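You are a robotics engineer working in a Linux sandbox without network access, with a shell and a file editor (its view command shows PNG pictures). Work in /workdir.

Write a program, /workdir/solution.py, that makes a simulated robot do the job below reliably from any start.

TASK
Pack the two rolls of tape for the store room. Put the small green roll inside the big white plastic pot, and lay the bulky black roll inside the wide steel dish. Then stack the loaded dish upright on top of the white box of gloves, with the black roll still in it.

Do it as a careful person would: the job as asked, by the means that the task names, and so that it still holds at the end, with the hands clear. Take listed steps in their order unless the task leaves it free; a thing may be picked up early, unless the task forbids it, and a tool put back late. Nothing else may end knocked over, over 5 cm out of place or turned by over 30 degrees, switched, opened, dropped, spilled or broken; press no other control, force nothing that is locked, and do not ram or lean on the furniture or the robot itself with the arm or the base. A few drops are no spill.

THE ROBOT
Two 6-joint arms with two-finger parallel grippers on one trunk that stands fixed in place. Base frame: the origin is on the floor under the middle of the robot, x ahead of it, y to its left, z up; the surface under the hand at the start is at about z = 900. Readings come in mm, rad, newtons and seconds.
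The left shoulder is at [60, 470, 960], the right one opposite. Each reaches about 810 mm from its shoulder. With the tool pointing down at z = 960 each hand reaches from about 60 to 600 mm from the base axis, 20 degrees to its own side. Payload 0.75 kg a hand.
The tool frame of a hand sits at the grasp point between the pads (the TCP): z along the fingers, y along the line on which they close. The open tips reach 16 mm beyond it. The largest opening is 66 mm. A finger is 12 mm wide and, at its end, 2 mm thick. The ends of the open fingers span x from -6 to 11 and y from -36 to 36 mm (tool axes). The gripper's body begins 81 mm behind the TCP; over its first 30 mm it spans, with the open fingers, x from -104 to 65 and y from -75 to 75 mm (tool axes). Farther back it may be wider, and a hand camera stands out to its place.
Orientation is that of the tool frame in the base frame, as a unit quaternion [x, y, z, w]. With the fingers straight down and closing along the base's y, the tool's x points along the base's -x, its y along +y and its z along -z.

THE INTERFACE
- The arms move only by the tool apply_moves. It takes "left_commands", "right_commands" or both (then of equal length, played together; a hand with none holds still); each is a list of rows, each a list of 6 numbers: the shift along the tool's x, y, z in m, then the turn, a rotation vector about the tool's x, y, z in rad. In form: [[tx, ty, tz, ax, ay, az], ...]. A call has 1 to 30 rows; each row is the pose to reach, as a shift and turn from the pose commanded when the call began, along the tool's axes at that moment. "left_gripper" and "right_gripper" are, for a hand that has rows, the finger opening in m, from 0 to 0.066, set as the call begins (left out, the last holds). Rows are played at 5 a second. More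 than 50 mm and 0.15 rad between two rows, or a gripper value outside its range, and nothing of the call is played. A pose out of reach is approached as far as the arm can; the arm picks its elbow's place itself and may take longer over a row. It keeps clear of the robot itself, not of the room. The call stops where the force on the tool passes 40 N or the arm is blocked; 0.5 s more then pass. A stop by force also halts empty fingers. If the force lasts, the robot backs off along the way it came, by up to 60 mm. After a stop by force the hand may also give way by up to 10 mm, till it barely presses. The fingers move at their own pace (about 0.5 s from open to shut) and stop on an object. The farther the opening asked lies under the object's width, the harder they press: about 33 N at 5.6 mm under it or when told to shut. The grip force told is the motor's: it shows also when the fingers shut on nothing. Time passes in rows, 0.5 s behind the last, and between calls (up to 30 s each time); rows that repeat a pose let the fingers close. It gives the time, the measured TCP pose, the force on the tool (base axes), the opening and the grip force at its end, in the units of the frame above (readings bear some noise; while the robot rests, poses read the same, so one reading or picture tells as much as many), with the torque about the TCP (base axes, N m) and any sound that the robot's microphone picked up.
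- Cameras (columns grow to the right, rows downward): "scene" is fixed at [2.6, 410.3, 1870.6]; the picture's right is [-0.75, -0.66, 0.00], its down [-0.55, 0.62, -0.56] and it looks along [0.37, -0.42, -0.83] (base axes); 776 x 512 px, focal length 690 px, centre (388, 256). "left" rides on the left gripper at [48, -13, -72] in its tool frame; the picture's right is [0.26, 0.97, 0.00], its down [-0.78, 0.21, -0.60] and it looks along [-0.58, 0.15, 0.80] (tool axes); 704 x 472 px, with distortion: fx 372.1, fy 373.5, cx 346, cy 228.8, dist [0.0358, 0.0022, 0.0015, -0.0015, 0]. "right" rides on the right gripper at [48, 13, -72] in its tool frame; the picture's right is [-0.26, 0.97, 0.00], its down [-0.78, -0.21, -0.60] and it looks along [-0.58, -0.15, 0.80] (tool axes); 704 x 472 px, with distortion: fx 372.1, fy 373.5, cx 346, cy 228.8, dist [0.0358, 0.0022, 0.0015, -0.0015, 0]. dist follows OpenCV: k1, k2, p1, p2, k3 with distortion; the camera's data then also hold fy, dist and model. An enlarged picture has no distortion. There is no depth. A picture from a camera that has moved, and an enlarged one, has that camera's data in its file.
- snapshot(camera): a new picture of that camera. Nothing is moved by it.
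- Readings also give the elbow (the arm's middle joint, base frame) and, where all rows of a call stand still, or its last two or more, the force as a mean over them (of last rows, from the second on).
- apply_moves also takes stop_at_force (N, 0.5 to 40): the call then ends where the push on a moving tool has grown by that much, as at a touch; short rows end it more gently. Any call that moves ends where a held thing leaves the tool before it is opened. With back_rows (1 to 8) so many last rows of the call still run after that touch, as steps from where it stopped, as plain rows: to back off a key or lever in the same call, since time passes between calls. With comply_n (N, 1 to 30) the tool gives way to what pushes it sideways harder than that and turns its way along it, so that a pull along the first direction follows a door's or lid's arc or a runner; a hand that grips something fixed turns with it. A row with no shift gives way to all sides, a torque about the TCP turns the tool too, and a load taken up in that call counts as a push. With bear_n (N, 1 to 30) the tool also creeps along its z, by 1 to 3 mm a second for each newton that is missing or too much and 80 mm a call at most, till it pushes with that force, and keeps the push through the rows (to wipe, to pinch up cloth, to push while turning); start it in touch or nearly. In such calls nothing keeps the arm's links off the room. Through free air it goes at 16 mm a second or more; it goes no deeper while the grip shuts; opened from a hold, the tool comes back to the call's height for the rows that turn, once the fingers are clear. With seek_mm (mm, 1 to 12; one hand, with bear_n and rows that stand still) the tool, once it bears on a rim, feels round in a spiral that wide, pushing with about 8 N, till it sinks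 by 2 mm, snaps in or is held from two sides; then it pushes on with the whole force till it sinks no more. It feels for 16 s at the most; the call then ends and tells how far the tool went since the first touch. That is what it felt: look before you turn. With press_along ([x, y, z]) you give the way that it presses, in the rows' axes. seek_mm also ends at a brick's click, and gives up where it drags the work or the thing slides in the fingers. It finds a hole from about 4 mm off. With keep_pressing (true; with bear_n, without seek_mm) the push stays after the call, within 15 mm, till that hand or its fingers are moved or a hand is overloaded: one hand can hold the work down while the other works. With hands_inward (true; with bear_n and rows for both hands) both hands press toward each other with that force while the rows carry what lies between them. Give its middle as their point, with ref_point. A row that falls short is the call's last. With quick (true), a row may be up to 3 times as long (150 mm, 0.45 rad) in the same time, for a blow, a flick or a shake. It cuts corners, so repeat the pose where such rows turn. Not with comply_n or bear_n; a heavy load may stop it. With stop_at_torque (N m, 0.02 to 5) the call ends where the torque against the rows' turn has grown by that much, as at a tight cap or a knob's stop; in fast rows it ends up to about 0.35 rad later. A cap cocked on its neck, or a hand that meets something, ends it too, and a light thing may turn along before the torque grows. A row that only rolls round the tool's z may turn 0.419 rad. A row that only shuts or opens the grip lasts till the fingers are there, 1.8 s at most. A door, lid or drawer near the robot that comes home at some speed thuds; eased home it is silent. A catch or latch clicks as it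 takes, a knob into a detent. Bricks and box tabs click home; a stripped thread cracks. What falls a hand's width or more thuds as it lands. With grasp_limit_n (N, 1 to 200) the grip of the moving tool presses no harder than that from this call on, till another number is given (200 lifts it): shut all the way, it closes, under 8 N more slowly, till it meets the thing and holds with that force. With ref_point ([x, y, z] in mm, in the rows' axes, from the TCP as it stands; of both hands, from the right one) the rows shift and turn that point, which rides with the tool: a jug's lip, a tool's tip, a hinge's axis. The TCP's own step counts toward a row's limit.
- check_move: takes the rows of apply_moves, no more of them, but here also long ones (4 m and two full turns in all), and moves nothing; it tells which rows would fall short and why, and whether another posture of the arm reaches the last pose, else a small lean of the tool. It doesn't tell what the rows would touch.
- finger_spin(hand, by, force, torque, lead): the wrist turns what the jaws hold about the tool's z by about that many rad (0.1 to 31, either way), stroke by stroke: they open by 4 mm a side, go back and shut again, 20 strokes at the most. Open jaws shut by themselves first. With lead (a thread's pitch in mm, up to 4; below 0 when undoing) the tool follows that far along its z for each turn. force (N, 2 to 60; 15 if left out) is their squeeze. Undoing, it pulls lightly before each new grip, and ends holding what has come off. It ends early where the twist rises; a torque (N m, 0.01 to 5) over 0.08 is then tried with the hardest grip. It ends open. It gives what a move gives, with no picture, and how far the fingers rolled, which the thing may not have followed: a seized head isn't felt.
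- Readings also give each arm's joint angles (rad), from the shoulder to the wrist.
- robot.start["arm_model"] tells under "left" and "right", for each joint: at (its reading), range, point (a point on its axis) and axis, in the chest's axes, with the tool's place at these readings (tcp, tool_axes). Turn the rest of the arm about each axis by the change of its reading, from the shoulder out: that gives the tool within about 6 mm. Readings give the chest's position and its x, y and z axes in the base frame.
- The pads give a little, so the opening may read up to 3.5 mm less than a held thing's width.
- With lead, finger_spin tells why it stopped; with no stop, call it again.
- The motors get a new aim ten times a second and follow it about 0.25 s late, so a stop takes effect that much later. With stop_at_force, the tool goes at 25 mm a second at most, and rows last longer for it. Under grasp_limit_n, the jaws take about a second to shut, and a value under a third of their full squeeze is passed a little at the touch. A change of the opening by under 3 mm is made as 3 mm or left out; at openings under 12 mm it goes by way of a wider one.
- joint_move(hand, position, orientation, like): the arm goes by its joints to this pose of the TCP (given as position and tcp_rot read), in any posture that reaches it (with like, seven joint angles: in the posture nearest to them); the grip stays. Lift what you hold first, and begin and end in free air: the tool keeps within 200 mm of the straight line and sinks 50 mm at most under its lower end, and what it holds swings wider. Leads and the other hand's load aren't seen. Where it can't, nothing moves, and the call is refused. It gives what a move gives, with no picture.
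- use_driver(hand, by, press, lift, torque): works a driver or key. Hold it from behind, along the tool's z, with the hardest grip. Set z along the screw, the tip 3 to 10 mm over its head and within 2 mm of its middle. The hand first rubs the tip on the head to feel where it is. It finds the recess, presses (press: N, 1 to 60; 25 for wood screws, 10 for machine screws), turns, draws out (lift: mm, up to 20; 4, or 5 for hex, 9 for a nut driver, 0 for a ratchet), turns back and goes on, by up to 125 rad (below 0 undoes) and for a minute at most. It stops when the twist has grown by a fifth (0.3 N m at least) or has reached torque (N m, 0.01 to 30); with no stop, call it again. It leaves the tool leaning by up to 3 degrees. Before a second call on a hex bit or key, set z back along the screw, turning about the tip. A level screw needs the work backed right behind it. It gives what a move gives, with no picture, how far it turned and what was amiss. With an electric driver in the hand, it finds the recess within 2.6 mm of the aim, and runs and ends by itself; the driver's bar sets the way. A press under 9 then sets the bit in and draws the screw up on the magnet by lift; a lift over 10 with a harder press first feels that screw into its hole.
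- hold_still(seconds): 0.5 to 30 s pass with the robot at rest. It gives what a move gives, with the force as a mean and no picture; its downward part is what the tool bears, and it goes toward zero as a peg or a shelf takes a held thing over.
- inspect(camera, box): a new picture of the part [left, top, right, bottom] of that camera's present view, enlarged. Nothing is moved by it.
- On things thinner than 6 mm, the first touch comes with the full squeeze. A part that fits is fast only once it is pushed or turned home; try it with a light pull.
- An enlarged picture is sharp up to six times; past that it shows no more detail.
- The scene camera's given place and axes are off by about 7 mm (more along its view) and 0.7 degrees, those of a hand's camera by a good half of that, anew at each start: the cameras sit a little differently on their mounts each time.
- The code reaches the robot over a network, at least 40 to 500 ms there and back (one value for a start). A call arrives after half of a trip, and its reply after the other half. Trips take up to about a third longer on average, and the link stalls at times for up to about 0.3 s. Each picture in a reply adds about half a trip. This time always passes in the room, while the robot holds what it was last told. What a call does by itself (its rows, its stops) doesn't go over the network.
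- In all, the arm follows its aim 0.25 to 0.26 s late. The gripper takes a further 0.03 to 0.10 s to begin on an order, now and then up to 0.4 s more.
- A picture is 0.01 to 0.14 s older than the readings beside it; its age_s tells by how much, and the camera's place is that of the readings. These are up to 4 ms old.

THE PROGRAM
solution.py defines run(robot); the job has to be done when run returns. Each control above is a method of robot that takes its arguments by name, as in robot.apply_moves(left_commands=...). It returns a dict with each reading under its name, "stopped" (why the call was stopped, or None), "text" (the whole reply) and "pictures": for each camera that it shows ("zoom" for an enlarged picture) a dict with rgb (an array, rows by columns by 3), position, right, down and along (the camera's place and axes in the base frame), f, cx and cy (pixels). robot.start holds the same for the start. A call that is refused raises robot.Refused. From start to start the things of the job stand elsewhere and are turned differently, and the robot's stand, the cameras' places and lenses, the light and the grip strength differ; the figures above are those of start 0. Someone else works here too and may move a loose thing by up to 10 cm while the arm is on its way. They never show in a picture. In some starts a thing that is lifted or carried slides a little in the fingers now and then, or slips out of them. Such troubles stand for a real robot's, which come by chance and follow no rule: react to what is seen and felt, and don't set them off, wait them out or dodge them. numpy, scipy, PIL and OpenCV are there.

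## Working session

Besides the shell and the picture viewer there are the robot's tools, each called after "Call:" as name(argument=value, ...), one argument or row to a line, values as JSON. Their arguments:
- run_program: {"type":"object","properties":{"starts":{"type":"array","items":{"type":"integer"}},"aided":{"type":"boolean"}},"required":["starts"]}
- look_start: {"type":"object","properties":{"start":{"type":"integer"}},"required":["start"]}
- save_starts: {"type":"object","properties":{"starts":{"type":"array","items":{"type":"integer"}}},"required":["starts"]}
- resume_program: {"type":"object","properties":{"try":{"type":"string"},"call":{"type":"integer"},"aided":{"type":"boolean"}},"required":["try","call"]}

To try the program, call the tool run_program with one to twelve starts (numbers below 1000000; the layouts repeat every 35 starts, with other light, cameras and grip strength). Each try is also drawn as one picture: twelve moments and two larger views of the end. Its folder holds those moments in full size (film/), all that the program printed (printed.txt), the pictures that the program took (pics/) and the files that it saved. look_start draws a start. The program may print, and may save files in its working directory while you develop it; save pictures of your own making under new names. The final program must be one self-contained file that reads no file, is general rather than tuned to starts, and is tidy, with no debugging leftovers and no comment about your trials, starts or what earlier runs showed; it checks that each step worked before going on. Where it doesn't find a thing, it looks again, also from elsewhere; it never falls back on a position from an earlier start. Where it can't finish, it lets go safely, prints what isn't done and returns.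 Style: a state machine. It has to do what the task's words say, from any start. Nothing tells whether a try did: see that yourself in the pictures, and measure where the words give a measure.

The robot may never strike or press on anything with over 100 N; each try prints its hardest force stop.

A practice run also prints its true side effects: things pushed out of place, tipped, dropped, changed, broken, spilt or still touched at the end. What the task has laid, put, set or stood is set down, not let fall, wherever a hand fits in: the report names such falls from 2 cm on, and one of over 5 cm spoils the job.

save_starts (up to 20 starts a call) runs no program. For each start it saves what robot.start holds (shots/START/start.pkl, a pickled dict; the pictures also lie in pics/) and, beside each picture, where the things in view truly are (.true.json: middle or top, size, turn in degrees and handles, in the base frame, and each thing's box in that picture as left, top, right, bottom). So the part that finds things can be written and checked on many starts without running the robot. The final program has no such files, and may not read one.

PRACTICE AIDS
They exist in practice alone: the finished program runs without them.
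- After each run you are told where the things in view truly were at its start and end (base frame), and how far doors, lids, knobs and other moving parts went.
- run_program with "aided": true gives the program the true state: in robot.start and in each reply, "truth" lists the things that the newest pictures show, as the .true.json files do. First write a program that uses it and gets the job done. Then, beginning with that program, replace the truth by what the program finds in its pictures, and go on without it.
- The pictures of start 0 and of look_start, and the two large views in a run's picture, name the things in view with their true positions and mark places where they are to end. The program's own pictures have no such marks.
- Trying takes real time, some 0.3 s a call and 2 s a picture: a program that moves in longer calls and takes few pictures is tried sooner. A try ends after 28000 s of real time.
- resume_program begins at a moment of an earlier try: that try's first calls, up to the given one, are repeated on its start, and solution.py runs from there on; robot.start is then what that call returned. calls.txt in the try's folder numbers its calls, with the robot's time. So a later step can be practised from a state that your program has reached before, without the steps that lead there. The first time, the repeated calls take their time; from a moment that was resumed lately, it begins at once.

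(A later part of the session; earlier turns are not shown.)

```bash
cd /workdir; cat src/b_vision.py
```

```text
# ---------------------------------------------------------------------------------- pictures

class View:
    """One picture with its camera model and the colour channels derived from it."""

    def __init__(self, picture, white=None):
        self.rgb = np.asarray(picture["rgb"], np.float32)
        self.origin = np.array(picture["position"], float)
        self.axes = np.array([picture["right"], picture["down"], picture["along"]], float)
        self.focal = np.array([picture["f"], picture.get("fy", picture["f"])])
        self.centre = np.array([picture["cx"], picture["cy"]])
        self.dist = np.array(picture.get("dist", np.zeros(5)), float)
        self.usable = np.ones(self.rgb.shape[:2], np.float32)
        self.white = self._bench_colour() if white is None else white
        self._tensors = {}

    def _bench_colour(self):
        pixels = self.rgb[::4, ::4].reshape(-1, 3)
        grey = pixels.mean(axis=1)
        low, high = np.percentile(grey, [62, 92])
        return np.median(pixels[(grey >= low) & (grey <= high)], axis=0) + 1.0

    @cached_property
    def channels(self):
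        """Brightness and colour relative to the bench, for edges."""
        return self._mix(cv2.GaussianBlur(self.rgb, (0, 0), 0.6) / self.white.astype(np.float32))

    @cached_property
    def tones(self):
        """The same as logarithms, for the colour of surfaces in light or shade."""
        smooth = cv2.GaussianBlur(self.rgb, (0, 0), 0.7) / self.white.astype(np.float32)
        return self._mix(np.log((smooth + 0.12) / 1.12))

    @staticmethod
    def _mix(image):
        r, g, b = cv2.split(image)
        return {"light": (r + g + b) / 3, "green": g - (r + b) / 2, "warm": r - b}

    def project(self, points):
        return self.to_pixels((np.asarray(points) - self.origin) @ self.axes.T)

    def to_pixels(self, local):
        depth = np.maximum(local[..., 2], 1.0)
        x, y = local[..., 0] / depth, local[..., 1] / depth
        if self.dist.any():
            k1, k2, p1, p2, k3 = self.dist
            r = np.minimum(x * x + y * y, 4.0)
            gain = 1 + r * (k1 + r * (k2 + r * k3))
            x, y = (x * gain + 2 * p1 * x * y + p2 * (r + 2 * x * x),
                    y * gain + 2 * p2 * x * y + p1 * (r + 2 * y * y))
        return np.stack([x, y], axis=-1) * self.focal + self.centre

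    def scale_at(self, point):
        """Pixels for each mm."""
        return self.focal[0] / max((point - self.origin) @ self.axes[2], 20.0)

    def sample(self, image, pixels, outside=None):
        flat = np.clip(pixels, -1e4, 1e4).reshape(-1, 2).astype(np.float32)
        count = len(flat)
        flat = np.resize(flat, (-(-count // 512), 512, 2))
        border = cv2.BORDER_REPLICATE if outside is None else cv2.BORDER_CONSTANT
        values = cv2.remap(image, flat, None, cv2.INTER_LINEAR, borderMode=border, borderValue=outside or 0)
        return values.reshape(-1)[:count].reshape(pixels.shape[:-1])

    def sees(self, pixels):
        return self.sample(self.usable, pixels, outside=0) > 0.99

    def without(self, solids, margin):
        """The view with the outlines of convex solids, widened by a margin in mm, marked as unusable."""
        view = copy(self)
        view.usable, view._tensors = self.usable.copy(), {}
        for solid in solids:
            local = (solid - self.origin) @ self.axes.T
            local = local[local[:, 2] > 4]
            if len(local) > 2:
                hull = cv2.convexHull(np.clip(self.to_pixels(local), -5000, 5000).round().astype(np.int32))
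                width = margin * self.focal[0] / max(local[:, 2].max(), 60.0)
                cv2.fillConvexPoly(view.usable, hull, 0.0)
                cv2.polylines(view.usable, [hull], True, 0.0, 2 * int(width) + 1)
        return view

    def edge_directions(self, blur):
        """Two images that hold the doubled direction of the local edge, near 1 long on a clear edge."""
        blur = round(blur, 1)
        if blur not in self._tensors:
            xx = yy = xy = 0
            for image in self.tones.values():
                image = cv2.GaussianBlur(image, (0, 0), 0.3 + 0.3 * blur)
                gx = cv2.Sobel(image, cv2.CV_32F, 1, 0, scale=0.125)
                gy = cv2.Sobel(image, cv2.CV_32F, 0, 1, scale=0.125)
                xx, yy, xy = xx + gx * gx, yy + gy * gy, xy + gx * gy
            xx, yy, xy = (cv2.GaussianBlur(m * self.usable, (0, 0), blur) for m in (xx, yy, xy))
            total = xx + yy + (0.012 / np.sqrt(blur)) ** 2
            self._tensors[blur] = ((xx - yy) / total, 2 * xy / total)
        return self._tensors[blur]

    def find_edges(self, pixels, normals, channel, sign, reach):
        """Offsets along the normals to the clearest edge nearby, and its contrast."""
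        steps = np.arange(-reach - 1, reach + 1.01, 0.5)
        line = pixels[:, None] + steps[:, None] * normals[:, None]
        along = np.stack([-normals[:, 1], normals[:, 0]], axis=-1)[:, None]
        values = sum(self.sample(self.channels[channel], line + k * along) for k in (-1, 0, 1)) / 3
        rise = values[:, 4:] - values[:, :-4]
        rise = np.abs(rise) if sign == 0 else rise * sign
        free = self.sees(line)
        rise = np.where(free[:, 4:] & free[:, :-4], rise, 0.0)
        steps = steps[2:-2]
        peak = np.zeros_like(rise, bool)
        peak[:, 1:-1] = (rise[:, 1:-1] >= rise[:, :-2]) & (rise[:, 1:-1] > rise[:, 2:])
        merit = np.where(peak, np.sqrt(np.maximum(rise, 0)), 0) * np.exp(-0.7 * (steps / reach) ** 2)
        best = np.clip(merit.argmax(axis=1), 1, len(steps) - 2)
        rows = np.arange(len(pixels))
        before, top, after = (rise[rows, best + k] for k in (-1, 0, 1))
        shift = np.clip(0.25 * (after - before) / np.maximum(2 * top - before - after, 1e-6), -0.25, 0.25)
        return steps[best] + shift, np.where(merit.max(axis=1) > 0, top, 0.0)


# ------------------------------------------------------------------------------------ shapes

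@dataclass(frozen=True)
class Edge:
    """Points on one visible edge of a thing, and the way a channel changes along their normals."""
    points: np.ndarray
    tangents: np.ndarray
    normals: np.ndarray
    channel: str
    sign: int


@dataclass(frozen=True)
class Patch:
    """Points on a surface; at a share of them a channel has to lie between two bounds."""
    points: np.ndarray
    channel: str
    low: float
    high: float
    share: float = 0.8


@dataclass(frozen=True)
class Place:
    """Where a thing is: the middle of its underside, its upward axis and its turn about that."""
    foot: np.ndarray
    up: np.ndarray
    turn: float = 0.0
    quality: float = 0.0
    seen: float = 1.0

    @property
    def rotation(self):
        return turn_onto(UP, self.up) * yaw(self.turn)

    @property
    def tilt(self):
        return angle_between(self.up, UP)

    def at(self, height):
        return self.foot + height * self.up

    def to_base(self, points):
        return self.rotation.apply(points) + self.foot

    def moved(self, shift):
        return replace(self, foot=self.foot + shift)

    def swung(self, turn, about):
        return replace(self, foot=about + turn.apply(self.foot - about), up=turn.apply(self.up))


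SPOKES = heading(np.arange(0.0, 360.0, 5.0))


def circle(radius, height, channel, sign, keep=slice(None)):
    spokes = SPOKES[keep]
    return Edge(radius * spokes + height * UP, np.cross(UP, spokes), spokes, channel, sign)


def segment(a, b, normal, channel, sign, count):
    a, b = np.array(a, float), np.array(b, float)
    points = a + np.linspace(0.08, 0.92, count)[:, None] * (b - a)
    return Edge(points, np.tile(unit(b - a), (count, 1)), np.tile(normal, (count, 1)), channel, sign)


def ring(radius, height):
    return radius * SPOKES[::3] + height * UP


def flanks(eye, low, high, channel, sign, count):
    """The two straight outlines of a cone between the (radius, height) pairs low and high."""
    slope = (high[0] - low[0]) / (high[1] - low[1])
    cosine = (low[0] + slope * (eye[2] - low[1])) / max(np.hypot(eye[0], eye[1]), 1e-6)
    if abs(cosine) > 0.9:
        return []
    spokes = heading(bearing(eye) + np.degrees(np.arccos(cosine)) * np.array([-1, 1]))
    return [segment(low[0] * s + low[1] * UP, high[0] * s + high[1] * UP, s, channel, sign, count) for s in spokes]


def through_opening(eye, radius, height, opening, top):
    """Which points of a circle inside a vessel can be seen through its opening."""
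    points = radius * SPOKES + height * UP
    crossing = points + (eye - points) * (top - height) / max(eye[2] - height, 1.0)
    return np.hypot(crossing[:, 0], crossing[:, 1]) < opening


class Round:
    """A thing that looks the same however it is turned about its axis."""
    turns = turn_play = (0.0,)

    @cached_property
    def hull(self):
        return np.vstack([ring(self.foot_radius, 0), ring(self.radius, self.height)])

    @cached_property
    def columns(self):
        """Upright cylinders that cover the thing, as x, y, radius and height."""
        return np.array([[0, 0, self.radius, self.height]], float)


class Roll(Round):
    def __init__(self, name, radius, core, bore, height, core_edge, outline, face):
        self.name, self.radius, self.core, self.bore, self.height = name, radius, core, bore, height
        self.core_edge, self.outline, self.face = core_edge, outline, face
        self.foot_radius = radius

    def edges(self, eye):
        facing = SPOKES @ eye - self.radius
        return [circle(self.core, self.height, *self.core_edge),
                circle(self.bore, self.height, "light", 0),
                circle(self.radius, self.height, *self.outline, facing < 0),
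                circle(self.radius, 0, *self.outline, facing > 0),
                *flanks(eye, (self.radius, 0), (self.radius, self.height), *self.outline, 5)]

    def patches(self, eye):
        inner_wall = SPOKES[SPOKES @ eye < 0.4 * np.hypot(eye[0], eye[1])][::2]
        core = (self.bore + 0.6) * inner_wall + self.height * UP
        return [Patch(ring((self.core + self.radius) / 2, self.height), *self.face),
                Patch(core, "warm", 0.10, 9)]


class RollFace(Roll):
    """A roll of which only the upper face shows, as in the dish or in the hand."""

    def edges(self, eye):
        return super().edges(eye)[:2]


class Pot(Round):
    name = "pot"
    radius, height, floor, foot_radius = 62.0, 130.0, 4.0, 54.0

    def edges(self, eye):
        slope = (self.radius - self.foot_radius) / self.height
        facing = SPOKES @ eye - self.foot_radius - slope * eye[2]
        return [circle(self.radius - 2, self.height, "light", 1),
                circle(self.radius, self.height, "light", 0),
                circle(self.foot_radius, 2, "light", -1, facing > 0),
                *flanks(eye, (self.foot_radius, 0), (self.radius - 1, self.height), "light", 0, 10)]

    def patches(self, eye):
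        points = np.vstack([ring(54, self.height), ring(35, self.height)])
        return [Patch(points, "light", -0.75, 9), Patch(points, "warm", -0.10, 0.10)]


class Dish(Round):
    name = "dish"
    radius, height, floor, floor_radius, foot_radius = 74.6, 42.0, 14.0, 62.9, 62.0

    def edges(self, eye):
        inside = through_opening(eye, self.floor_radius, self.floor, self.radius - 6, self.height)
        return [circle(self.radius, self.height - 1, "light", 0),
                circle(self.floor_radius, self.floor, "light", 0, inside)]

    def patches(self, eye):
        points = ring(68, self.height)
        return [Patch(points, "light", -9, -0.08), Patch(points, "warm", -0.15, 0.22)]


class Box:
    """White, with blue print and a light blue band on its top and a dark strip round its foot."""
    name = "box of gloves"
    length, width, height = 213.0, 120.0, 66.0
    radius = 60.0
    turns, turn_play = np.arange(0.0, 360.0, 5.0), (-4.0, 0.0, 4.0)
    hull = np.array([(x, y, z) for x in (-107, 107) for y in (-61, 61) for z in (0, 66)], float)
    columns = np.array([(x, y, 33, 66) for x in (-81, -27, 27, 81) for y in (-33, 33)], float)

    def _row(self, y, half=100.0, count=14):
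        return np.array([(x, y, self.height) for x in np.linspace(-half, half, count)])

    def _sides_facing(self, eye):
        return [y for y in (-self.width / 2, self.width / 2) if eye[1] * np.sign(y) > 0.25 * eye[2]]

    def edges(self, eye):
        x, y, z = self.length / 2, self.width / 2, self.height
        across, along = np.array([0.0, 1, 0]), np.array([1.0, 0, 0])
        lines = [(y - 2.5, "light", -1), (-35.5, "light", 1), (-y, "warm", -1)]
        return ([segment((-x, at, z), (x, at, z), across, channel, sign, 24) for at, channel, sign in lines]
                + [segment((s * x, -y, z), (s * x, y, z), s * along, "light", 0, 14) for s in (-1, 1)]
                + [segment((s * x, -y, z), (s * x, -37, z), s * along, "warm", 1, 5) for s in (-1, 1)]
                + [segment((s * 85, -13, z), (s * 85, 0, z), s * along, "warm", 1, 5) for s in (-1, 1)]
                + [segment((-x, at, 7), (x, at, 7), UP, "light", 1, 16) for at in self._sides_facing(eye)])

    def patches(self, eye):
        blank = np.vstack([self._row(-28.0), self._row(33.0), self._row(10.0, count=10)])
        margins = np.vstack([self._row(y, half, count=2) for y in (-9, -1) for half in (92, 99)])
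        return [Patch(np.vstack([self._row(-44.0, count=6), self._row(-55.0, count=7)]), "warm", -9, -0.07),
                Patch(self._row(-5.0, 82.0, count=19), "warm", -9, -0.15, 0.45),
                Patch(blank, "warm", -0.17, 0.08), Patch(blank, "light", -0.35, 9),
                Patch(margins, "warm", -0.17, 0.08, 0.9)]


GREEN = Roll("green roll", 31.0, 20.5, 17.3, 19.0, ("green", 1), ("green", -1), ("green", 0.16, 9))
BLACK_LOOKS = ("black roll", 57.5, 41.0, 38.0, 48.0, ("warm", -1), ("light", 1), ("light", -9, -0.55))
BLACK, BLACK_FACE = Roll(*BLACK_LOOKS), RollFace(*BLACK_LOOKS)
POT, DISH, BOX = Pot(), Dish(), Box()


# ----------------------------------------------------------------------------------- fitting

def in_picture(view, place, points, tangents, normals):
    """Pixels of edge points and their unit normals in the picture."""
    rotation = place.rotation
    world = rotation.apply(points) + place.foot
    pixels = view.project(world)
    along = unit(view.project(world + 0.5 * rotation.apply(tangents)) - pixels + 1e-9)
    across = np.stack([along[:, 1], -along[:, 0]], axis=-1)
    outward = view.project(world + 0.5 * rotation.apply(normals)) - pixels
    return pixels, across * np.where((across * outward).sum(axis=1) < 0, -1, 1)[:, None]


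def visible_edges(view, shape, place):
    eye = place.rotation.inv().apply(view.origin - place.foot)
    return [edge for edge in shape.edges(eye) if len(edge.points)]


def colour_match(view, shape, place, shifts):
    """For each shift of the thing, how well the colours of its surfaces agree, from 0 to 1."""
    rotation = place.rotation
    match = np.ones(len(shifts))
    for patch in shape.patches(rotation.inv().apply(view.origin - place.foot)):
        likely = match > 0.1
        if not likely.any():
            break
        pixels = view.project(rotation.apply(patch.points) + place.foot + shifts[likely, None])
        values = view.sample(view.tones[patch.channel], pixels)
        agree = np.clip(np.minimum(values - patch.low, patch.high - values) / 0.08 + 0.5, 0, 1)
        seen = view.sees(pixels)
        match[likely] *= np.minimum(((agree * seen).sum(axis=1) / patch.share + 0.6) / (seen.sum(axis=1) + 1), 1)
    return match


def search(view, shape, near, span, step, turns=None):
    """Try a grid of level shifts round a place; gives (score, place) for the best of each turn."""
    line = np.arange(-span, span + step / 2, step)
    shifts = np.stack([*np.meshgrid(line, line), np.zeros((len(line), len(line)))], axis=-1).reshape(-1, 3)
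    cosines, sines = view.edge_directions(float(np.clip(0.55 * step * view.scale_at(near.foot), 1.0, 5.0)))
    results = []
    for turn in [near.turn] if turns is None else turns:
        place = replace(near, turn=turn)
        colour = colour_match(view, shape, place, shifts)
        likely = colour > max(0.4 * colour.max(), 0.15)
        if not likely.any():
            continue
        edges = visible_edges(view, shape, place)
        points, tangents, normals = (np.vstack([getattr(e, part)[::2] for e in edges])
                                     for part in ("points", "tangents", "normals"))
        _, n = in_picture(view, place, points, tangents, normals)
        pixels = view.project(place.rotation.apply(points) + place.foot + shifts[likely, None])
        agree = (view.sample(cosines, pixels) * (n[:, 0] ** 2 - n[:, 1] ** 2)
                 + view.sample(sines, pixels) * 2 * n[:, 0] * n[:, 1])
        seen = view.sees(pixels)
        score = (agree * seen).sum(axis=1) / (0.7 * seen.sum(axis=1) + 0.3 * len(points)) * colour[likely]
        results.append((score.max(), replace(place, foot=place.foot + shifts[likely][score.argmax()])))
    return results


def refine(view, shape, start, height_play, tilt_play, reach=5.0):
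    """Fit the thing's edges to the picture; height and tilt are held near the start by their play."""
    pivot = start.at(shape.height)
    base = start.rotation

    def place_of(x):
        rotation = Rot.from_rotvec([x[3], x[4], 0], degrees=True) * base
        up = rotation.apply(UP)
        return Place(pivot + x[:3] - shape.height * up, up, start.turn + x[5])

    plays = np.array([100, 100, height_play, tilt_play, tilt_play, 30 if shape is BOX else 1e-2])
    scale = view.scale_at(pivot)
    slack = max(0.35 * scale, 0.7)
    x = np.zeros(6)
    for share in (1.0, 0.7, 0.45, 0.3, 0.2):
        place = place_of(x)
        points, targets, normals, weights, seen = [], [], [], [], []
        for edge in visible_edges(view, shape, place):
            pixels, n = in_picture(view, place, edge.points, edge.tangents, edge.normals)
            offset, contrast = view.find_edges(pixels, n, edge.channel, edge.sign, max(share * reach * scale, 2.0))
            points.append(edge.points)
            targets.append(pixels + offset[:, None] * n)
            normals.append(n)
            seen.append(view.sees(pixels))
            weights.append(np.clip(contrast / 0.02 - 0.3, 0, 1) * seen[-1])
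        points, targets, normals, weights, seen = map(np.concatenate, (points, targets, normals, weights, seen))

        def misses(x):
            trial = place_of(x)
            return ((view.project(trial.rotation.apply(points) + trial.foot) - targets) * normals).sum(axis=1)

        for _ in range(4):
            miss = misses(x)
            slopes = np.stack([(misses(x + 0.01 * e) - miss) / 0.01 for e in np.eye(6)], axis=-1)
            trust = weights / (1 + (miss / (slack * (1 + 3 * share ** 2))) ** 2) / (3 * slack) ** 2
            x = x - np.linalg.solve(slopes.T @ (slopes * trust[:, None]) + np.diag(plays ** -2.0),
                                    slopes.T @ (trust * miss) + x / plays ** 2)
    place = place_of(x)
    fitting = (weights * (np.abs(misses(x)) < 1.5 * slack)).sum() / max(seen.sum(), 30)
    return replace(place, quality=fitting * colour_match(view, shape, place, np.zeros((1, 3)))[0], seen=seen.mean())


def locate(view, shape, near, span, height_play=6.0, tilt_play=3.0, turns=None):
    """The best fit of a thing within a span of where it is expected, or None."""
    step = float(np.clip(span / 14, 2.0, 4.0))
    found = sorted(search(view, shape, near, span, step, turns), key=lambda result: -result[0])
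    fits = [refine(view, shape, place, height_play, tilt_play) for _, place in found[:2]]
    return max(fits, key=lambda place: place.quality, default=None)


def survey(view, shape, height=BENCH_Z):
    """Candidates for a thing anywhere on the reachable part of the bench, the best first."""
    found = []
    for x in (280, 420, 560, 700):
        for y in range(-560, 561, 140):
            near = Place(np.array([x, y, height], float), UP)
            found += search(view, shape, near, 72, 6.0 if shape is BOX else 3.0, shape.turns)
    best = []
    for _, place in sorted(found, key=lambda result: -result[0]):
        if len(best) < 3 and all(apart(place.foot, other.foot) > 25 for other in best):
            best.append(place)
    return best


def clutter(view, level):
    """Columns where the picture leaves room for something to stand, since no bare bench shows through."""
    light = cv2.GaussianBlur(view.tones["light"], (0, 0), 0.8)
    slope = np.hypot(cv2.Sobel(light, cv2.CV_32F, 1, 0), cv2.Sobel(light, cv2.CV_32F, 0, 1)) / 8
    tinted = np.maximum(np.abs(view.tones["green"]), np.abs(view.tones["warm"])) > 0.12
    busy = (((slope > 0.022) | tinted | (light < -0.6)) & (view.usable > 0)).astype(np.uint8)
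    size = int(60 * view.scale_at(np.array([500.0, 0.0, level]))) | 1
    busy = cv2.morphologyEx(busy, cv2.MORPH_CLOSE, cv2.getStructuringElement(cv2.MORPH_ELLIPSE, (size, size)))
    cells = np.stack(np.meshgrid(np.arange(150, 850, 14.0), np.arange(-700, 700, 14.0),
                                 level + np.arange(10, 131, 10.0), indexing="ij"), axis=-1)
    covered = view.sample(busy * view.usable, view.project(cells), outside=0) > 0.5
    heights = 10 * np.logical_and.accumulate(covered, axis=2).sum(axis=2).astype(np.uint8)
    heights = cv2.morphologyEx(heights, cv2.MORPH_OPEN, np.ones((3, 3), np.uint8))
    bare = ~covered[:, :, 0] & view.sees(view.project(cells[:, :, 0]))
    behind_front_edge = maximum_filter1d(np.cumsum(bare, axis=0), 15, axis=1) > 5
    keep = (heights >= 40) & behind_front_edge
    return np.column_stack([cells[keep][:, 0, :2], np.full(keep.sum(), 10.0), level + heights[keep]])


def room(points, columns):
    """For each point its distance from the nearest of some upright cylinders; below 0 inside one."""
    beside = apart(points[:, None], columns) - columns[:, 2]
    above = points[:, None, 2] - columns[:, 3]
    outside = np.hypot(np.maximum(beside, 0), np.maximum(above, 0))
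    return (outside + np.minimum(np.maximum(beside, above), 0)).min(axis=1, initial=500.0)


# ---------------------------------------------------------------------- the hand in its camera

def finger_point(side, gap, x, y, z):
    """A point of one finger in the tool frame; y counts outward from the inner face of its tip."""
    return np.array([x, side * (gap / 2 + y), z])


def finger_outline(gap):
    """Points and directions on the straight outlines of both fingers, and the side each belongs to."""
    ridges = [((8.2, 2.8, 16), (13.6, 13.5, -10), 12), ((-0.5, 0, 16), (7.3, 0, 16), 6),
              ((-14.5, 3.5, -21), (-1.4, 0, 16), 12)]
    points, directions, sides = [], [], []
    for side in (-1, 1):
        for a, b, count in ridges:
            edge = segment(finger_point(side, gap, *a), finger_point(side, gap, *b), UP, "light", 1, count)
            points.append(edge.points)
            directions.append(edge.tangents)
            sides += [side] * count
    return np.vstack(points), np.vstack(directions), np.array(sides)


def finger_solids(gap):
    """Convex pieces that cover the fingers."""
    levels = [(16, -1.4, 8.2, 0, 2.8), (-30, -17.8, 17.8, 4.3, 23), (-38, -21, 23, 5, 27),
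              (-47, -24, 28.5, 6, 28), (-56, -26, 26, 6.5, 28)]
    return [np.array([finger_point(side, gap, x, y, z) for z, x0, x1, y0, y1 in levels[k:k + 2]
                      for x in np.linspace(x0, x1, 4) for y in (y0, y1)])
            for side in (-1, 1) for k in range(len(levels) - 1)]


class HandCamera:
    """A hand's camera, whose place on its mount is measured from the fingers that it sees."""

    def __init__(self, side):
        self.nominal = np.array([48.3, -12.9 * side, -72.0])
        self.axes = np.array([[0.256 * side, 0.9667, 0], [-0.7755, 0.2054 * side, -0.597],
                              [-0.5772, 0.1527 * side, 0.8023]])
        self.origin, self.quality = self.nominal, 0.3
        self.brightest, self.white = 0, None

    @property
    def measured(self):
        return self.quality > 0.8

    def calibrate(self, picture):
        """The open fingers are dark, so they stand out in the brightest that each pixel has shown so far."""
        self.brightest = np.maximum(self.brightest, picture["rgb"])
        view = View({**picture, "rgb": self.brightest})
        points, directions, sides = finger_outline(OPEN)
        origin = self.nominal

        def pixels_of(origin, points=points):
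            return view.to_pixels((points - origin) @ self.axes.T)

        for reach in (45, 25, 12, 5, 3):
            pixels = pixels_of(origin)
            along = unit(pixels_of(origin, points + directions) - pixels)
            normals = sides[:, None] * np.stack([along[:, 1], -along[:, 0]], axis=-1)
            offset, contrast = view.find_edges(pixels, normals, "light", 1, reach)
            targets, clear = pixels + offset[:, None] * normals, contrast > 0.1

            def misses(origin):
                return np.r_[((pixels_of(origin) - targets) * normals).sum(axis=1) * clear, (origin - self.nominal) / 6]

            origin = least_squares(misses, origin, loss="cauchy", f_scale=max(reach / 6, 1)).x
        good = clear & (np.abs(misses(origin)[:-3]) < 1.2)
        quality = min(good[sides == side].mean() for side in (-1, 1))
        if quality > self.quality and np.linalg.norm(origin - self.nominal) < 15:
            self.origin, self.quality = origin, quality

    def view(self, picture, position, rotation, gap):
        """A picture seen from a pose of the hand.  Shut fingers hide too much of the bench to judge its colour."""
        wide_open = gap > OPEN - 0.6
        if wide_open and self.quality < 0.95:
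            self.calibrate(picture)
        view = View(picture, None if wide_open else self.white)
        self.white = view.white
        view.origin = position + rotation.apply(self.origin)
        view.axes = rotation.apply(self.axes)
        fingers = [position + rotation.apply(solid) for solid in finger_solids(gap)]
        return view.without(fingers, 1.0 if self.measured else 5.0)
```

```bash
cd /workdir; cat src/d_bench.py src/e_plan.py
```

```text
# ------------------------------------------------------------------------------------- bench

WORK_AREA = np.array([(x, y, BENCH_Z + 20) for x in range(260, 661, 50) for y in range(-480, 481, 60)])


class Bench:
    """Where the things are, kept up to date with the scene camera.

    That camera's mounting is uncertain, so it is shifted till it agrees with the working hand.
    """

    def __init__(self, link, arms):
        self.link, self.arms = link, arms
        self.places = {}
        self.in_scene = {}
        self.shift, self.paired = np.zeros(3), False
        self.clutter = np.zeros((0, 4))
        self.scene = View(link.robot.start["pictures"]["scene"])

    @property
    def level(self):
        return BENCH_Z + self.shift[2]

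    @property
    def dish_loaded(self):
        roll, dish = self.places.get(BLACK), self.places.get(DISH)
        return bool(roll and dish and apart(roll.foot, dish.foot) < 25)

    def looks_of(self, shape):
        return BLACK_FACE if shape is BLACK and self.dish_loaded else shape

    def forget(self, *shapes):
        for shape in shapes:
            self.places.pop(shape, None)
            self.in_scene.pop(shape, None)

    def columns(self, without=()):
        """The known things as upright cylinders."""
        columns = [np.zeros((0, 4))]
        for shape, place in self.places.items():
            if shape not in without:
                middles = place.to_base(shape.columns[:, :3] * (1, 1, 0))
                columns.append(np.column_stack([middles[:, :2], shape.columns[:, 2],
                                                place.foot[2] + shape.columns[:, 3]]))
        return np.vstack(columns)

    def in_front_of(self, shape, place, eye):
        """The other things that may hide part of a thing from an eye."""
        def distance(s, p):
            return np.linalg.norm(p.at(s.height) - eye)

        return [p.to_base(s.hull) for s, p in self.places.items()
                if s is not shape and (s, shape) != (DISH, BLACK) and place.foot[2] < p.foot[2] + s.height - 15
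                and (distance(s, p) < distance(shape, place) or (s, shape) == (BLACK, DISH))]

    def pair(self, shape, by_hand):
        """Shift the scene camera, and all that it has seen, so that it sees a thing where the hand does."""
        if shape in self.in_scene:
            error = by_hand.foot - self.in_scene[shape].foot
            if np.linalg.norm(error) < (25 if self.paired else 60):
                self.shift, self.paired = self.shift + error, True
                self.in_scene = {s: p.moved(error) for s, p in self.in_scene.items()}
                self.clutter = self.clutter + (error[0], error[1], 0, error[2])
                self.places.update(self.in_scene)
        self.places[shape] = by_hand

    def refresh(self, shapes, load=()):
        """Check that things are still in their places and search for those that are not; gives those seen."""
        self.scene = View(self.link.call("snapshot", camera="scene")["pictures"]["scene"])
        self.scene.origin += self.shift
        robot = [solid for arm in self.arms for solid in arm.solids(arm.pose)] + list(load)
        seen = []
        for shape in shapes:
            known = self.in_scene.get(shape) or self.places.get(shape)
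            fit = known and self._fit(self.scene, robot, shape, known, 10 if shape in self.in_scene else 30)
            if not (fit and fit.quality > 0.55 and fit.seen > 0.3):
                fit = self._search(robot, shape)
            if fit:
                if not known or fit.seen > 0.6 or (fit.quality > 0.7 and apart(fit.foot, known.foot) > 30):
                    self._note(shape, fit)
                elif apart(fit.foot, known.foot) > 15:
                    continue
                seen.append(shape)
            elif known and self._share_in_view(robot, shape, known) > 0.7:
                self.forget(shape)
        return seen

    def map_clutter(self):
        view = self.scene.without([solid for arm in self.arms for solid in arm.solids(arm.pose)], 20)
        self.clutter = clutter(view.without([p.to_base(s.hull) for s, p in self.places.items()], 8), self.level)

    def hidden_by(self, arm, pose):
        """The share of the work area that an arm would hide from the scene camera."""
        return 1 - self.scene.without(arm.solids(pose), 25).sees(self.scene.project(WORK_AREA)).mean()

    def _masked(self, view, robot, shape, place):
        return view.without(robot, 8 if self.paired else 15).without(self.in_front_of(shape, place, view.origin), 2)

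    def _share_in_view(self, robot, shape, place):
        view = self._masked(self.scene, robot, shape, place)
        return view.sees(view.project(place.to_base(shape.hull[shape.hull[:, 2] > 0]))).mean()

    def _fit(self, view, robot, shape, near, span):
        fit = locate(self._masked(view, robot, shape, near), self.looks_of(shape), replace(near, up=UP), span, 4.0, 0.7)
        return fit and self._along_sight(replace(fit, up=UP), shape, near.foot[2])

    def _along_sight(self, place, shape, height):
        """The place that looks the same to the scene camera, but stands at another height."""
        sight = place.at(shape.height) - self.scene.origin
        return place.moved(sight * (height - place.foot[2]) / sight[2])

    def _zoom(self, shape, place):
        pixels = self.scene.project(place.to_base(shape.hull))
        size = np.array(self.scene.usable.shape[::-1])
        half = size * min(max(0.75 * (np.ptp(pixels, axis=0) / size).max(), 0.09), 0.45)
        middle = np.clip((pixels.min(axis=0) + pixels.max(axis=0)) / 2, half, size - half)
        box = [int(v) for v in (*(middle - half), *(middle + half))]
        view = View(self.link.call("inspect", camera="scene", box=box)["pictures"]["zoom"], self.scene.white)
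        view.origin += self.shift
        return view

    def _has_room(self, shape, place):
        others = self.columns(without=(shape, BLACK, DISH) if shape in (BLACK, DISH) else (shape,))
        return room(place.at(15)[None], others)[0] > 0.5 * shape.radius

    def _search(self, robot, shape):
        """Look for a thing all over the bench and on the box, and make sure of it in an enlarged picture."""
        view, candidates = self.scene.without(robot, 8), []
        if shape is DISH and BLACK in self.places:
            view = view.without([self.places[BLACK].to_base(BLACK.hull)], 2)
        for height in [self.level] + [self.level + BOX.height] * (shape in (GREEN, BLACK, DISH)):
            for place in survey(view, BLACK_FACE if shape is BLACK else shape, height):
                place = self._resting(shape, place)
                if place and self._has_room(shape, place):
                    candidates.append(self._fit(self.scene, robot, shape, place, 6))
        best = None
        for place in sorted(filter(None, candidates), key=lambda p: -p.quality)[:3]:
            if place.quality > 0.3 and not (best and best.quality > 0.72):
                fit = self._fit(self._zoom(shape, place), robot, shape, place, 10)
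                if fit and fit.seen > 0.3 and fit.quality > (best.quality if best else 0.58):
                    best = fit
        return best

    def _resting(self, shape, place):
        """A candidate at the height of what would bear it there, or None where it would float."""
        if shape is BLACK and DISH in self.places:
            inside = self._along_sight(place, shape, self.places[DISH].foot[2] + DISH.floor)
            if apart(inside.foot, self.places[DISH].foot) < 20:
                return inside
        on_box = BOX in self.places and room(place.at(-10)[None], self.columns(without=set(self.places) - {BOX}))[0] < 0
        return place if on_box or place.foot[2] < self.level + 20 else None

    def _note(self, shape, fit):
        before = self.in_scene.get(shape) or self.places.get(shape)
        if shape not in self.in_scene or apart(fit.foot, before.foot) > 6:
            self.in_scene[shape] = fit
        if before is None or apart(fit.foot, before.foot) > 6:
            self.places[shape] = fit


# ----------------------------------------------------------------------------------- errands

AZIMUTHS = range(0, 360, 15)
PITCHES = (0, -12, 12, -24, 24, -36, 36, -46, 46)


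@dataclass(frozen=True)
class Stance:
    """Where on a round wall the hand stands, which finger is outside, and how it leans along the wall."""
    azimuth: float
    side: int
    pitch: float


@dataclass(frozen=True)
class Grip:
    """A pinch on the wall of a round thing, with one finger inside and one outside."""
    radius: float
    height: float
    depth: float
    flare: float
    slope: float
    wall: float
    entry_gap: float
    release_gap: float

    def rotation(self, stance):
        outward, flare = heading(stance.azimuth), np.radians(self.flare)
        along = -np.cos(flare) * UP - np.sin(flare) * outward
        across = stance.side * (np.cos(flare) * outward - np.sin(flare) * UP)
        upright = Rot.from_matrix(np.column_stack([np.cross(across, along), across, along]))
        return upright * Rot.from_euler("y", stance.pitch, degrees=True)

    def back(self, stance):
        """The direction in which the fingers slide off the wall."""
        return unit(UP + np.tan(np.radians(self.slope)) * heading(stance.azimuth))

    def pose(self, place, stance, off=0.0):
        tilt = turn_onto(UP, place.up)
        rotation = tilt * self.rotation(stance)
        pinch = self.radius * heading(stance.azimuth) + self.height * UP + off * self.back(stance)
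        return Pose(place.foot + tilt.apply(pinch) - rotation.apply(TIP - self.depth / 2 * UP), rotation)

    def holds(self, gap):
        return 0.5 * self.wall < gap < self.wall + 5


class Errand:
    """Taking a thing to a target and leaving it there.

    The descent lists the heights over the final pose that the hand feels its way through.
    """
    may_lean, speed, touch_limit = False, 18.0, 6.0

    def stances(self, picked):
        return [replace(picked, azimuth=azimuth) for azimuth in AZIMUTHS]

    def pose(self, arm, target, stance, height):
        return self.grip.pose(Place(target.foot + (self.rest + height) * UP, UP), stance)

    def way_out(self, arm, target, stance):
        return [arm.pose.moved(self.grip.back(stance) * (self.grip.depth + 30))]

    def picked_at(self, bench, place):
        """Make use of the close look that the hand has had at the thing."""

    def arrived(self, touched, left):
        return touched and left < self.early


class GreenIntoPot(Errand):
    """The hand goes in till its body is just over the rim, which is as deep as it fits."""
    words = "putting the green roll inside the pot"
    thing, target, carried, to_check, may_lean = GREEN, POT, (GREEN,), POT, True
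    grip = Grip(radius=24.2, height=13.5, depth=11, flare=0, slope=0, wall=13.4, entry_gap=38, release_gap=21)
    hover, descent, early = 125, (112, 102, 92, 82, 60, 40, 24, 14, 8, 4, 0), 12

    def stances(self, picked):
        return [Stance(azimuth, picked.side, pitch) for azimuth in AZIMUTHS for pitch in (0, -7, 7, -14, 14, -22, 22)]

    def pose(self, arm, target, stance, height):
        rotation = self.grip.rotation(stance)
        depth = rotation.apply(np.vstack([RAIL, CAMERA_BLOCK]))[:, 2].min()
        level = target.foot[2] + POT.height + 1.5 - depth + height
        middle = np.array([TIP[0], -9.0 * stance.side, np.interp(height, (0, 100), (-15, 12))])

        def centred(rotation):
            return Pose(np.append((target.foot - rotation.apply(middle))[:2], level), rotation)

        return centred(arm.within_reach(centred(rotation)).rotation if height else rotation)

    def way_out(self, arm, target, stance):
        return [self.pose(arm, target, stance, height) for height in (20, 50, 85, self.hover)]

    def picked_at(self, bench, place):
        """The roll tells the height of the bench better than the pot does."""
        error = place.foot[2] - bench.places[POT].foot[2]
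        if 0 < error < 10:
            bench.places[POT] = bench.places[POT].moved(error * UP)

    def arrived(self, touched, left):
        return left < self.early

    def expect(self, bench):
        """Note where the thing should be after it was let go."""

    def seems_done(self, bench):
        return False

    def is_done(self, bench, arm):
        pot = bench.places[POT]
        over = pot.at(POT.height + 60) - arm.pose.rotation.apply([28.0, 0, 0]) * (1, 1, 0)
        arm.travel(arm.within_reach(Pose(over, turn_onto(arm.pose.rotation.apply(UP), -UP) * arm.pose.rotation)))
        view = arm.view()
        pixels = view.project(pot.to_base(np.vstack([ring(r, POT.floor + GREEN.height) for r in range(10, 50, 5)])))
        return ((view.sample(view.tones["green"], pixels) > 0.12) & view.sees(pixels)).mean() > 0.08


class BlackIntoDish(Errand):
    words = "laying the black roll inside the dish"
    thing, target, carried, to_check, rest = BLACK, DISH, (BLACK,), DISH, DISH.floor
    grip = Grip(radius=47.7, height=35.5, depth=25, flare=0, slope=0, wall=18.9, entry_gap=44, release_gap=30)
    hover, descent, early = 66, (50, 40, 31, 25, 19, 14, 10, 7, 4, 1, -2, -5, -8, -11, -14), 10

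    def expect(self, bench):
        bench.places[BLACK] = bench.places[DISH].moved(DISH.floor * UP)

    def seems_done(self, bench):
        return bench.dish_loaded

    def is_done(self, bench, arm):
        if not bench.dish_loaded:
            return False
        roll, dish = bench.places[BLACK], bench.places[DISH]
        return roll.tilt < 8 and np.linalg.norm(roll.foot - dish.at(DISH.floor)) < 11


class DishOntoBox(Errand):
    """The hand flares out more than the wall does, which makes up for the sag of the loaded dish."""
    words = "stacking the loaded dish on the box of gloves"
    thing, target, carried, to_check, rest = DISH, BOX, (DISH, BLACK), DISH, BOX.height
    speed, touch_limit = 14.0, 7.0
    grip = Grip(radius=70.3, height=32.5, depth=20, flare=26, slope=19, wall=2.4, entry_gap=14, release_gap=15)
    hover, descent, early = 42, (33, 26, 20, 15, 11, 8, 5, 2, -1, -4, -7, -10, -13, -16, -19), 18

    def pose(self, arm, target, stance, height):
        """At the end of the arm's reach, the dish goes a little towards the near corner of the box."""
        strain = np.clip((18 - arm.slack(super().pose(arm, target, stance, self.hover))) / 7, 0, 1)
        corner = np.sign(target.rotation.inv().apply(arm.shoulder - target.foot)) * (20, 6, 0)
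        return super().pose(arm, target.moved(strain * target.rotation.apply(corner)), stance, height)

    def expect(self, bench):
        bench.places[DISH] = Place(bench.places[BOX].at(BOX.height), UP)
        bench.places[BLACK] = bench.places[DISH].moved(DISH.floor * UP)

    def _offset(self, bench):
        box = bench.places[BOX]
        return np.abs(box.rotation.inv().apply(bench.places[DISH].foot - box.at(BOX.height)))

    def seems_done(self, bench):
        return (self._offset(bench) < (BOX.length / 2, BOX.width / 2, 25)).all()

    def is_done(self, bench, arm):
        return bench.dish_loaded and bench.places[DISH].tilt < 6 and (self._offset(bench) < (42, 24, 15)).all()


# ---------------------------------------------------------------------------------- planning

IMPOSSIBLE = 1000.0
SIGHT = unit(np.array([-0.32, 0.0, 0.95]))


def cheapest(options):
    return min(options, key=lambda option: option[0])


class Planner:
    """Chooses poses and routes of one arm by their cost in reach and in room."""

    def __init__(self, bench, arm):
        self.bench, self.arm = bench, arm

    def cost(self, poses, points, known):
        total = 0.0
        for pose in poses:
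            slack = self.arm.slack(pose)
            outline = pose.to_base(points)
            clear = min(room(outline, known).min(), pose.to_base(BODY)[:, 2].min() - self.bench.level)
            nearby = self.bench.clutter[apart(self.bench.clutter, pose.position) < 200]
            total += (0.11 * np.clip(25 - slack, 0, 40) ** 2 + 0.06 * max(30 - clear, 0) ** 2
                      + 0.15 * np.maximum(20 - room(outline, nearby), 0).sum()
                      + IMPOSSIBLE * (slack < 0 or clear < 0))
        return total

    def placing(self, errand, picked, load=np.zeros((0, 3))):
        """The cost and the stance for leaving a thing that was picked in a stance."""
        target = self.bench.places[errand.target]
        points = np.vstack([hand_points(errand.grip.release_gap), load])
        known = self.bench.columns(without=(errand.target, errand.thing, BLACK))

        def cost(stance):
            low = errand.pose(self.arm, target, stance, 0)
            if self.arm.slack(low) < 0:
                return 3 * IMPOSSIBLE
            turn = abs((stance.azimuth - picked.azimuth + 180) % 360 - 180)
            high = errand.pose(self.arm, target, stance, errand.hover)
            return self.cost([low, high], points, known) + 0.02 * turn + 1.5 * (low.position[2] - lowest)

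        stances = errand.stances(picked)
        lowest = errand.pose(self.arm, target, stances[0], 0).position[2]
        return cheapest((cost(stance), stance) for stance in stances)

    def picking(self, errand):
        """The cost and the stance for picking a thing, with that of leaving it at the target included."""
        grip, place = errand.grip, self.bench.places[errand.thing]
        nested = errand.thing in (BLACK, DISH) and self.bench.dish_loaded
        known = self.bench.columns(without=(BLACK, DISH) if nested else (errand.thing,))
        narrow, wide = hand_points(grip.entry_gap), hand_points(OPEN)

        def cost(stance):
            low, hover = grip.pose(place, stance), grip.pose(place, stance, grip.depth + 30)
            if self.arm.slack(low) < 0:
                return 3 * IMPOSSIBLE
            higher = self.arm.within_reach(hover.moved(60 * UP))
            return self.cost([low], narrow, known) + self.cost([hover, higher], wide, known) + 0.012 * stance.pitch ** 2

        best = (np.inf, None)
        for pitch, side in product(PITCHES, (1, -1)):
            stances = [Stance(azimuth, side, pitch) for azimuth in AZIMUTHS]
            price, stance = cheapest((cost(stance), stance) for stance in stances)
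            if price < best[0]:
                best = cheapest([best, (price + self.placing(errand, stance)[0], stance)])
        return best

    def viewpoints(self, shape, like):
        """Poses from which the hand's camera has a clear view of a thing, first those turned like a given one."""
        top = self.bench.places[shape].at(shape.height)
        known = self.bench.columns(without=(BLACK, DISH, BOX) if shape in (BLACK, DISH, BOX) else (shape,))
        upright = turn_onto(like.apply(UP), -UP) * like

        def option(turn, lean):
            rotation = self.arm.leaned(yaw(turn) * upright, top, lean)
            sight = rotation.apply(SIGHT)
            pose = Pose(top - sight * max(175, (CRUISE_Z - top[2]) / max(-sight[2], 0.4)), rotation)
            ray = np.linspace(top, pose.to_base(self.arm.camera.origin), 12)[2:]
            return (self.cost([pose], BODY, known) + np.maximum(30 - room(ray, known), 0).max()
                    + 0.05 * abs(turn) + 0.15 * lean + 0.4 * max(angle_between(sight, -UP) - 20, 0)), pose

        options = [cheapest(option(turn, lean) for lean in range(0, 50, 8)) for turn in range(-135, 181, 45)]
        return [pose for cost, pose in sorted(options, key=lambda option: option[0]) if cost < IMPOSSIBLE]

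    def glance(self, errand, stance, load, view):
        """A pose near the hover from which enough of the target shows, in a view masked like the present one."""
        target, here = self.bench.places[errand.target], self.arm.pose
        hover = errand.pose(self.arm, target, stance, errand.hover)
        outline = target.to_base(np.vstack([edge.points for edge in errand.target.edges(1000 * UP)]))
        points, known = np.vstack([hand_points(errand.grip.wall), load]), self.bench.columns()

        def option(shift):
            pose = hover.moved(shift)
            shown = view.sees(view.project(here.to_base(pose.to_tool(outline)))).mean()
            return 100 * max(0.25 - shown, 0) + 0.1 * np.linalg.norm(shift) + self.cost([pose], points, known), pose

        asides = [np.zeros(3)] + [distance * s for distance in (25, 50, 75) for s in SPOKES[::6]]
        return cheapest(option(aside + rise * UP) for aside in asides for rise in (0, 30))[1]

    def route(self, errand, goal, load):
        """Waypoints that take a load to a goal as low and as straight as there is room for."""
        start, points = self.arm.pose, np.vstack([hand_points(errand.grip.wall), load])
        known = self.bench.columns(without=(errand.thing,))
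        middle = self.arm.between(start, goal, 2)[0]
        aside = np.cross(UP, heading(bearing(goal.position - start.position)))

        def reachable(pose):
            return self.arm.within_reach(pose) if errand.may_lean else pose

        options = []
        for rise, detour, stay_high in product((0, 30, 60, 90, 120), (0, -70, 70, -140, 140), (False, True)):
            height = max(start.position[2], goal.position[2]) + rise
            bias = 0.25 * rise + 0.06 * abs(detour)
            if (stay_high and not rise) or (options and bias > min(option[0] for option in options)):
                continue
            waypoints = [reachable(p.raised_to(height)) for p in (start, middle.moved(detour * aside), goal)]
            waypoints = waypoints[:2 + stay_high] + [goal]
            poses = [p for a, b in zip([start] + waypoints, waypoints)
                     for p in self.arm.line(a, b, 25.0, 20.0, errand.may_lean)]
            options.append((0.3 * self.cost(poses, points, known) + bias, waypoints))
        cost, waypoints = cheapest(options)
        if cost > IMPOSSIBLE:
            raise Trouble(f"there is no free way for the {errand.thing.name}")
        return waypoints

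    def free_spot(self, errand, origin, picked, load):
        """A place at or near the origin where a load can be set down, and the stance for that."""
        points, known = np.vstack([hand_points(errand.grip.release_gap), load]), self.bench.columns()
        known = known[known[:, 3] > origin.foot[2] + 12]
        options = []
        for shift in [np.zeros(3)] + [r * s for r in (40, 80) for s in SPOKES[::9] if origin.foot[2] < BENCH_Z + 30]:
            spot = Place(origin.foot + shift, UP)
            for stance in Errand.stances(errand, picked)[::2]:
                poses = [errand.grip.pose(spot.moved(height * UP), stance) for height in (0, 45)]
                ahead_of_edge = 2 * max(min(origin.foot[0], 320) - spot.foot[0], 0)
                options.append((self.cost(poses, points, known) + 0.5 * np.linalg.norm(shift) + ahead_of_edge, spot, stance))
        return cheapest(options)[1:]

    def parking(self):
        """A pose beside the work area where the arm hides least from the scene camera."""
        turns = [yaw(self.arm.side * swing) for swing in (0, 40, 80)]
        poses = [Pose(self.arm.shoulder + turn.apply([240.0, 0, 200]), turn * DOWN) for turn in turns]
        return min(poses, key=lambda pose: self.bench.hidden_by(self.arm, pose))
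```

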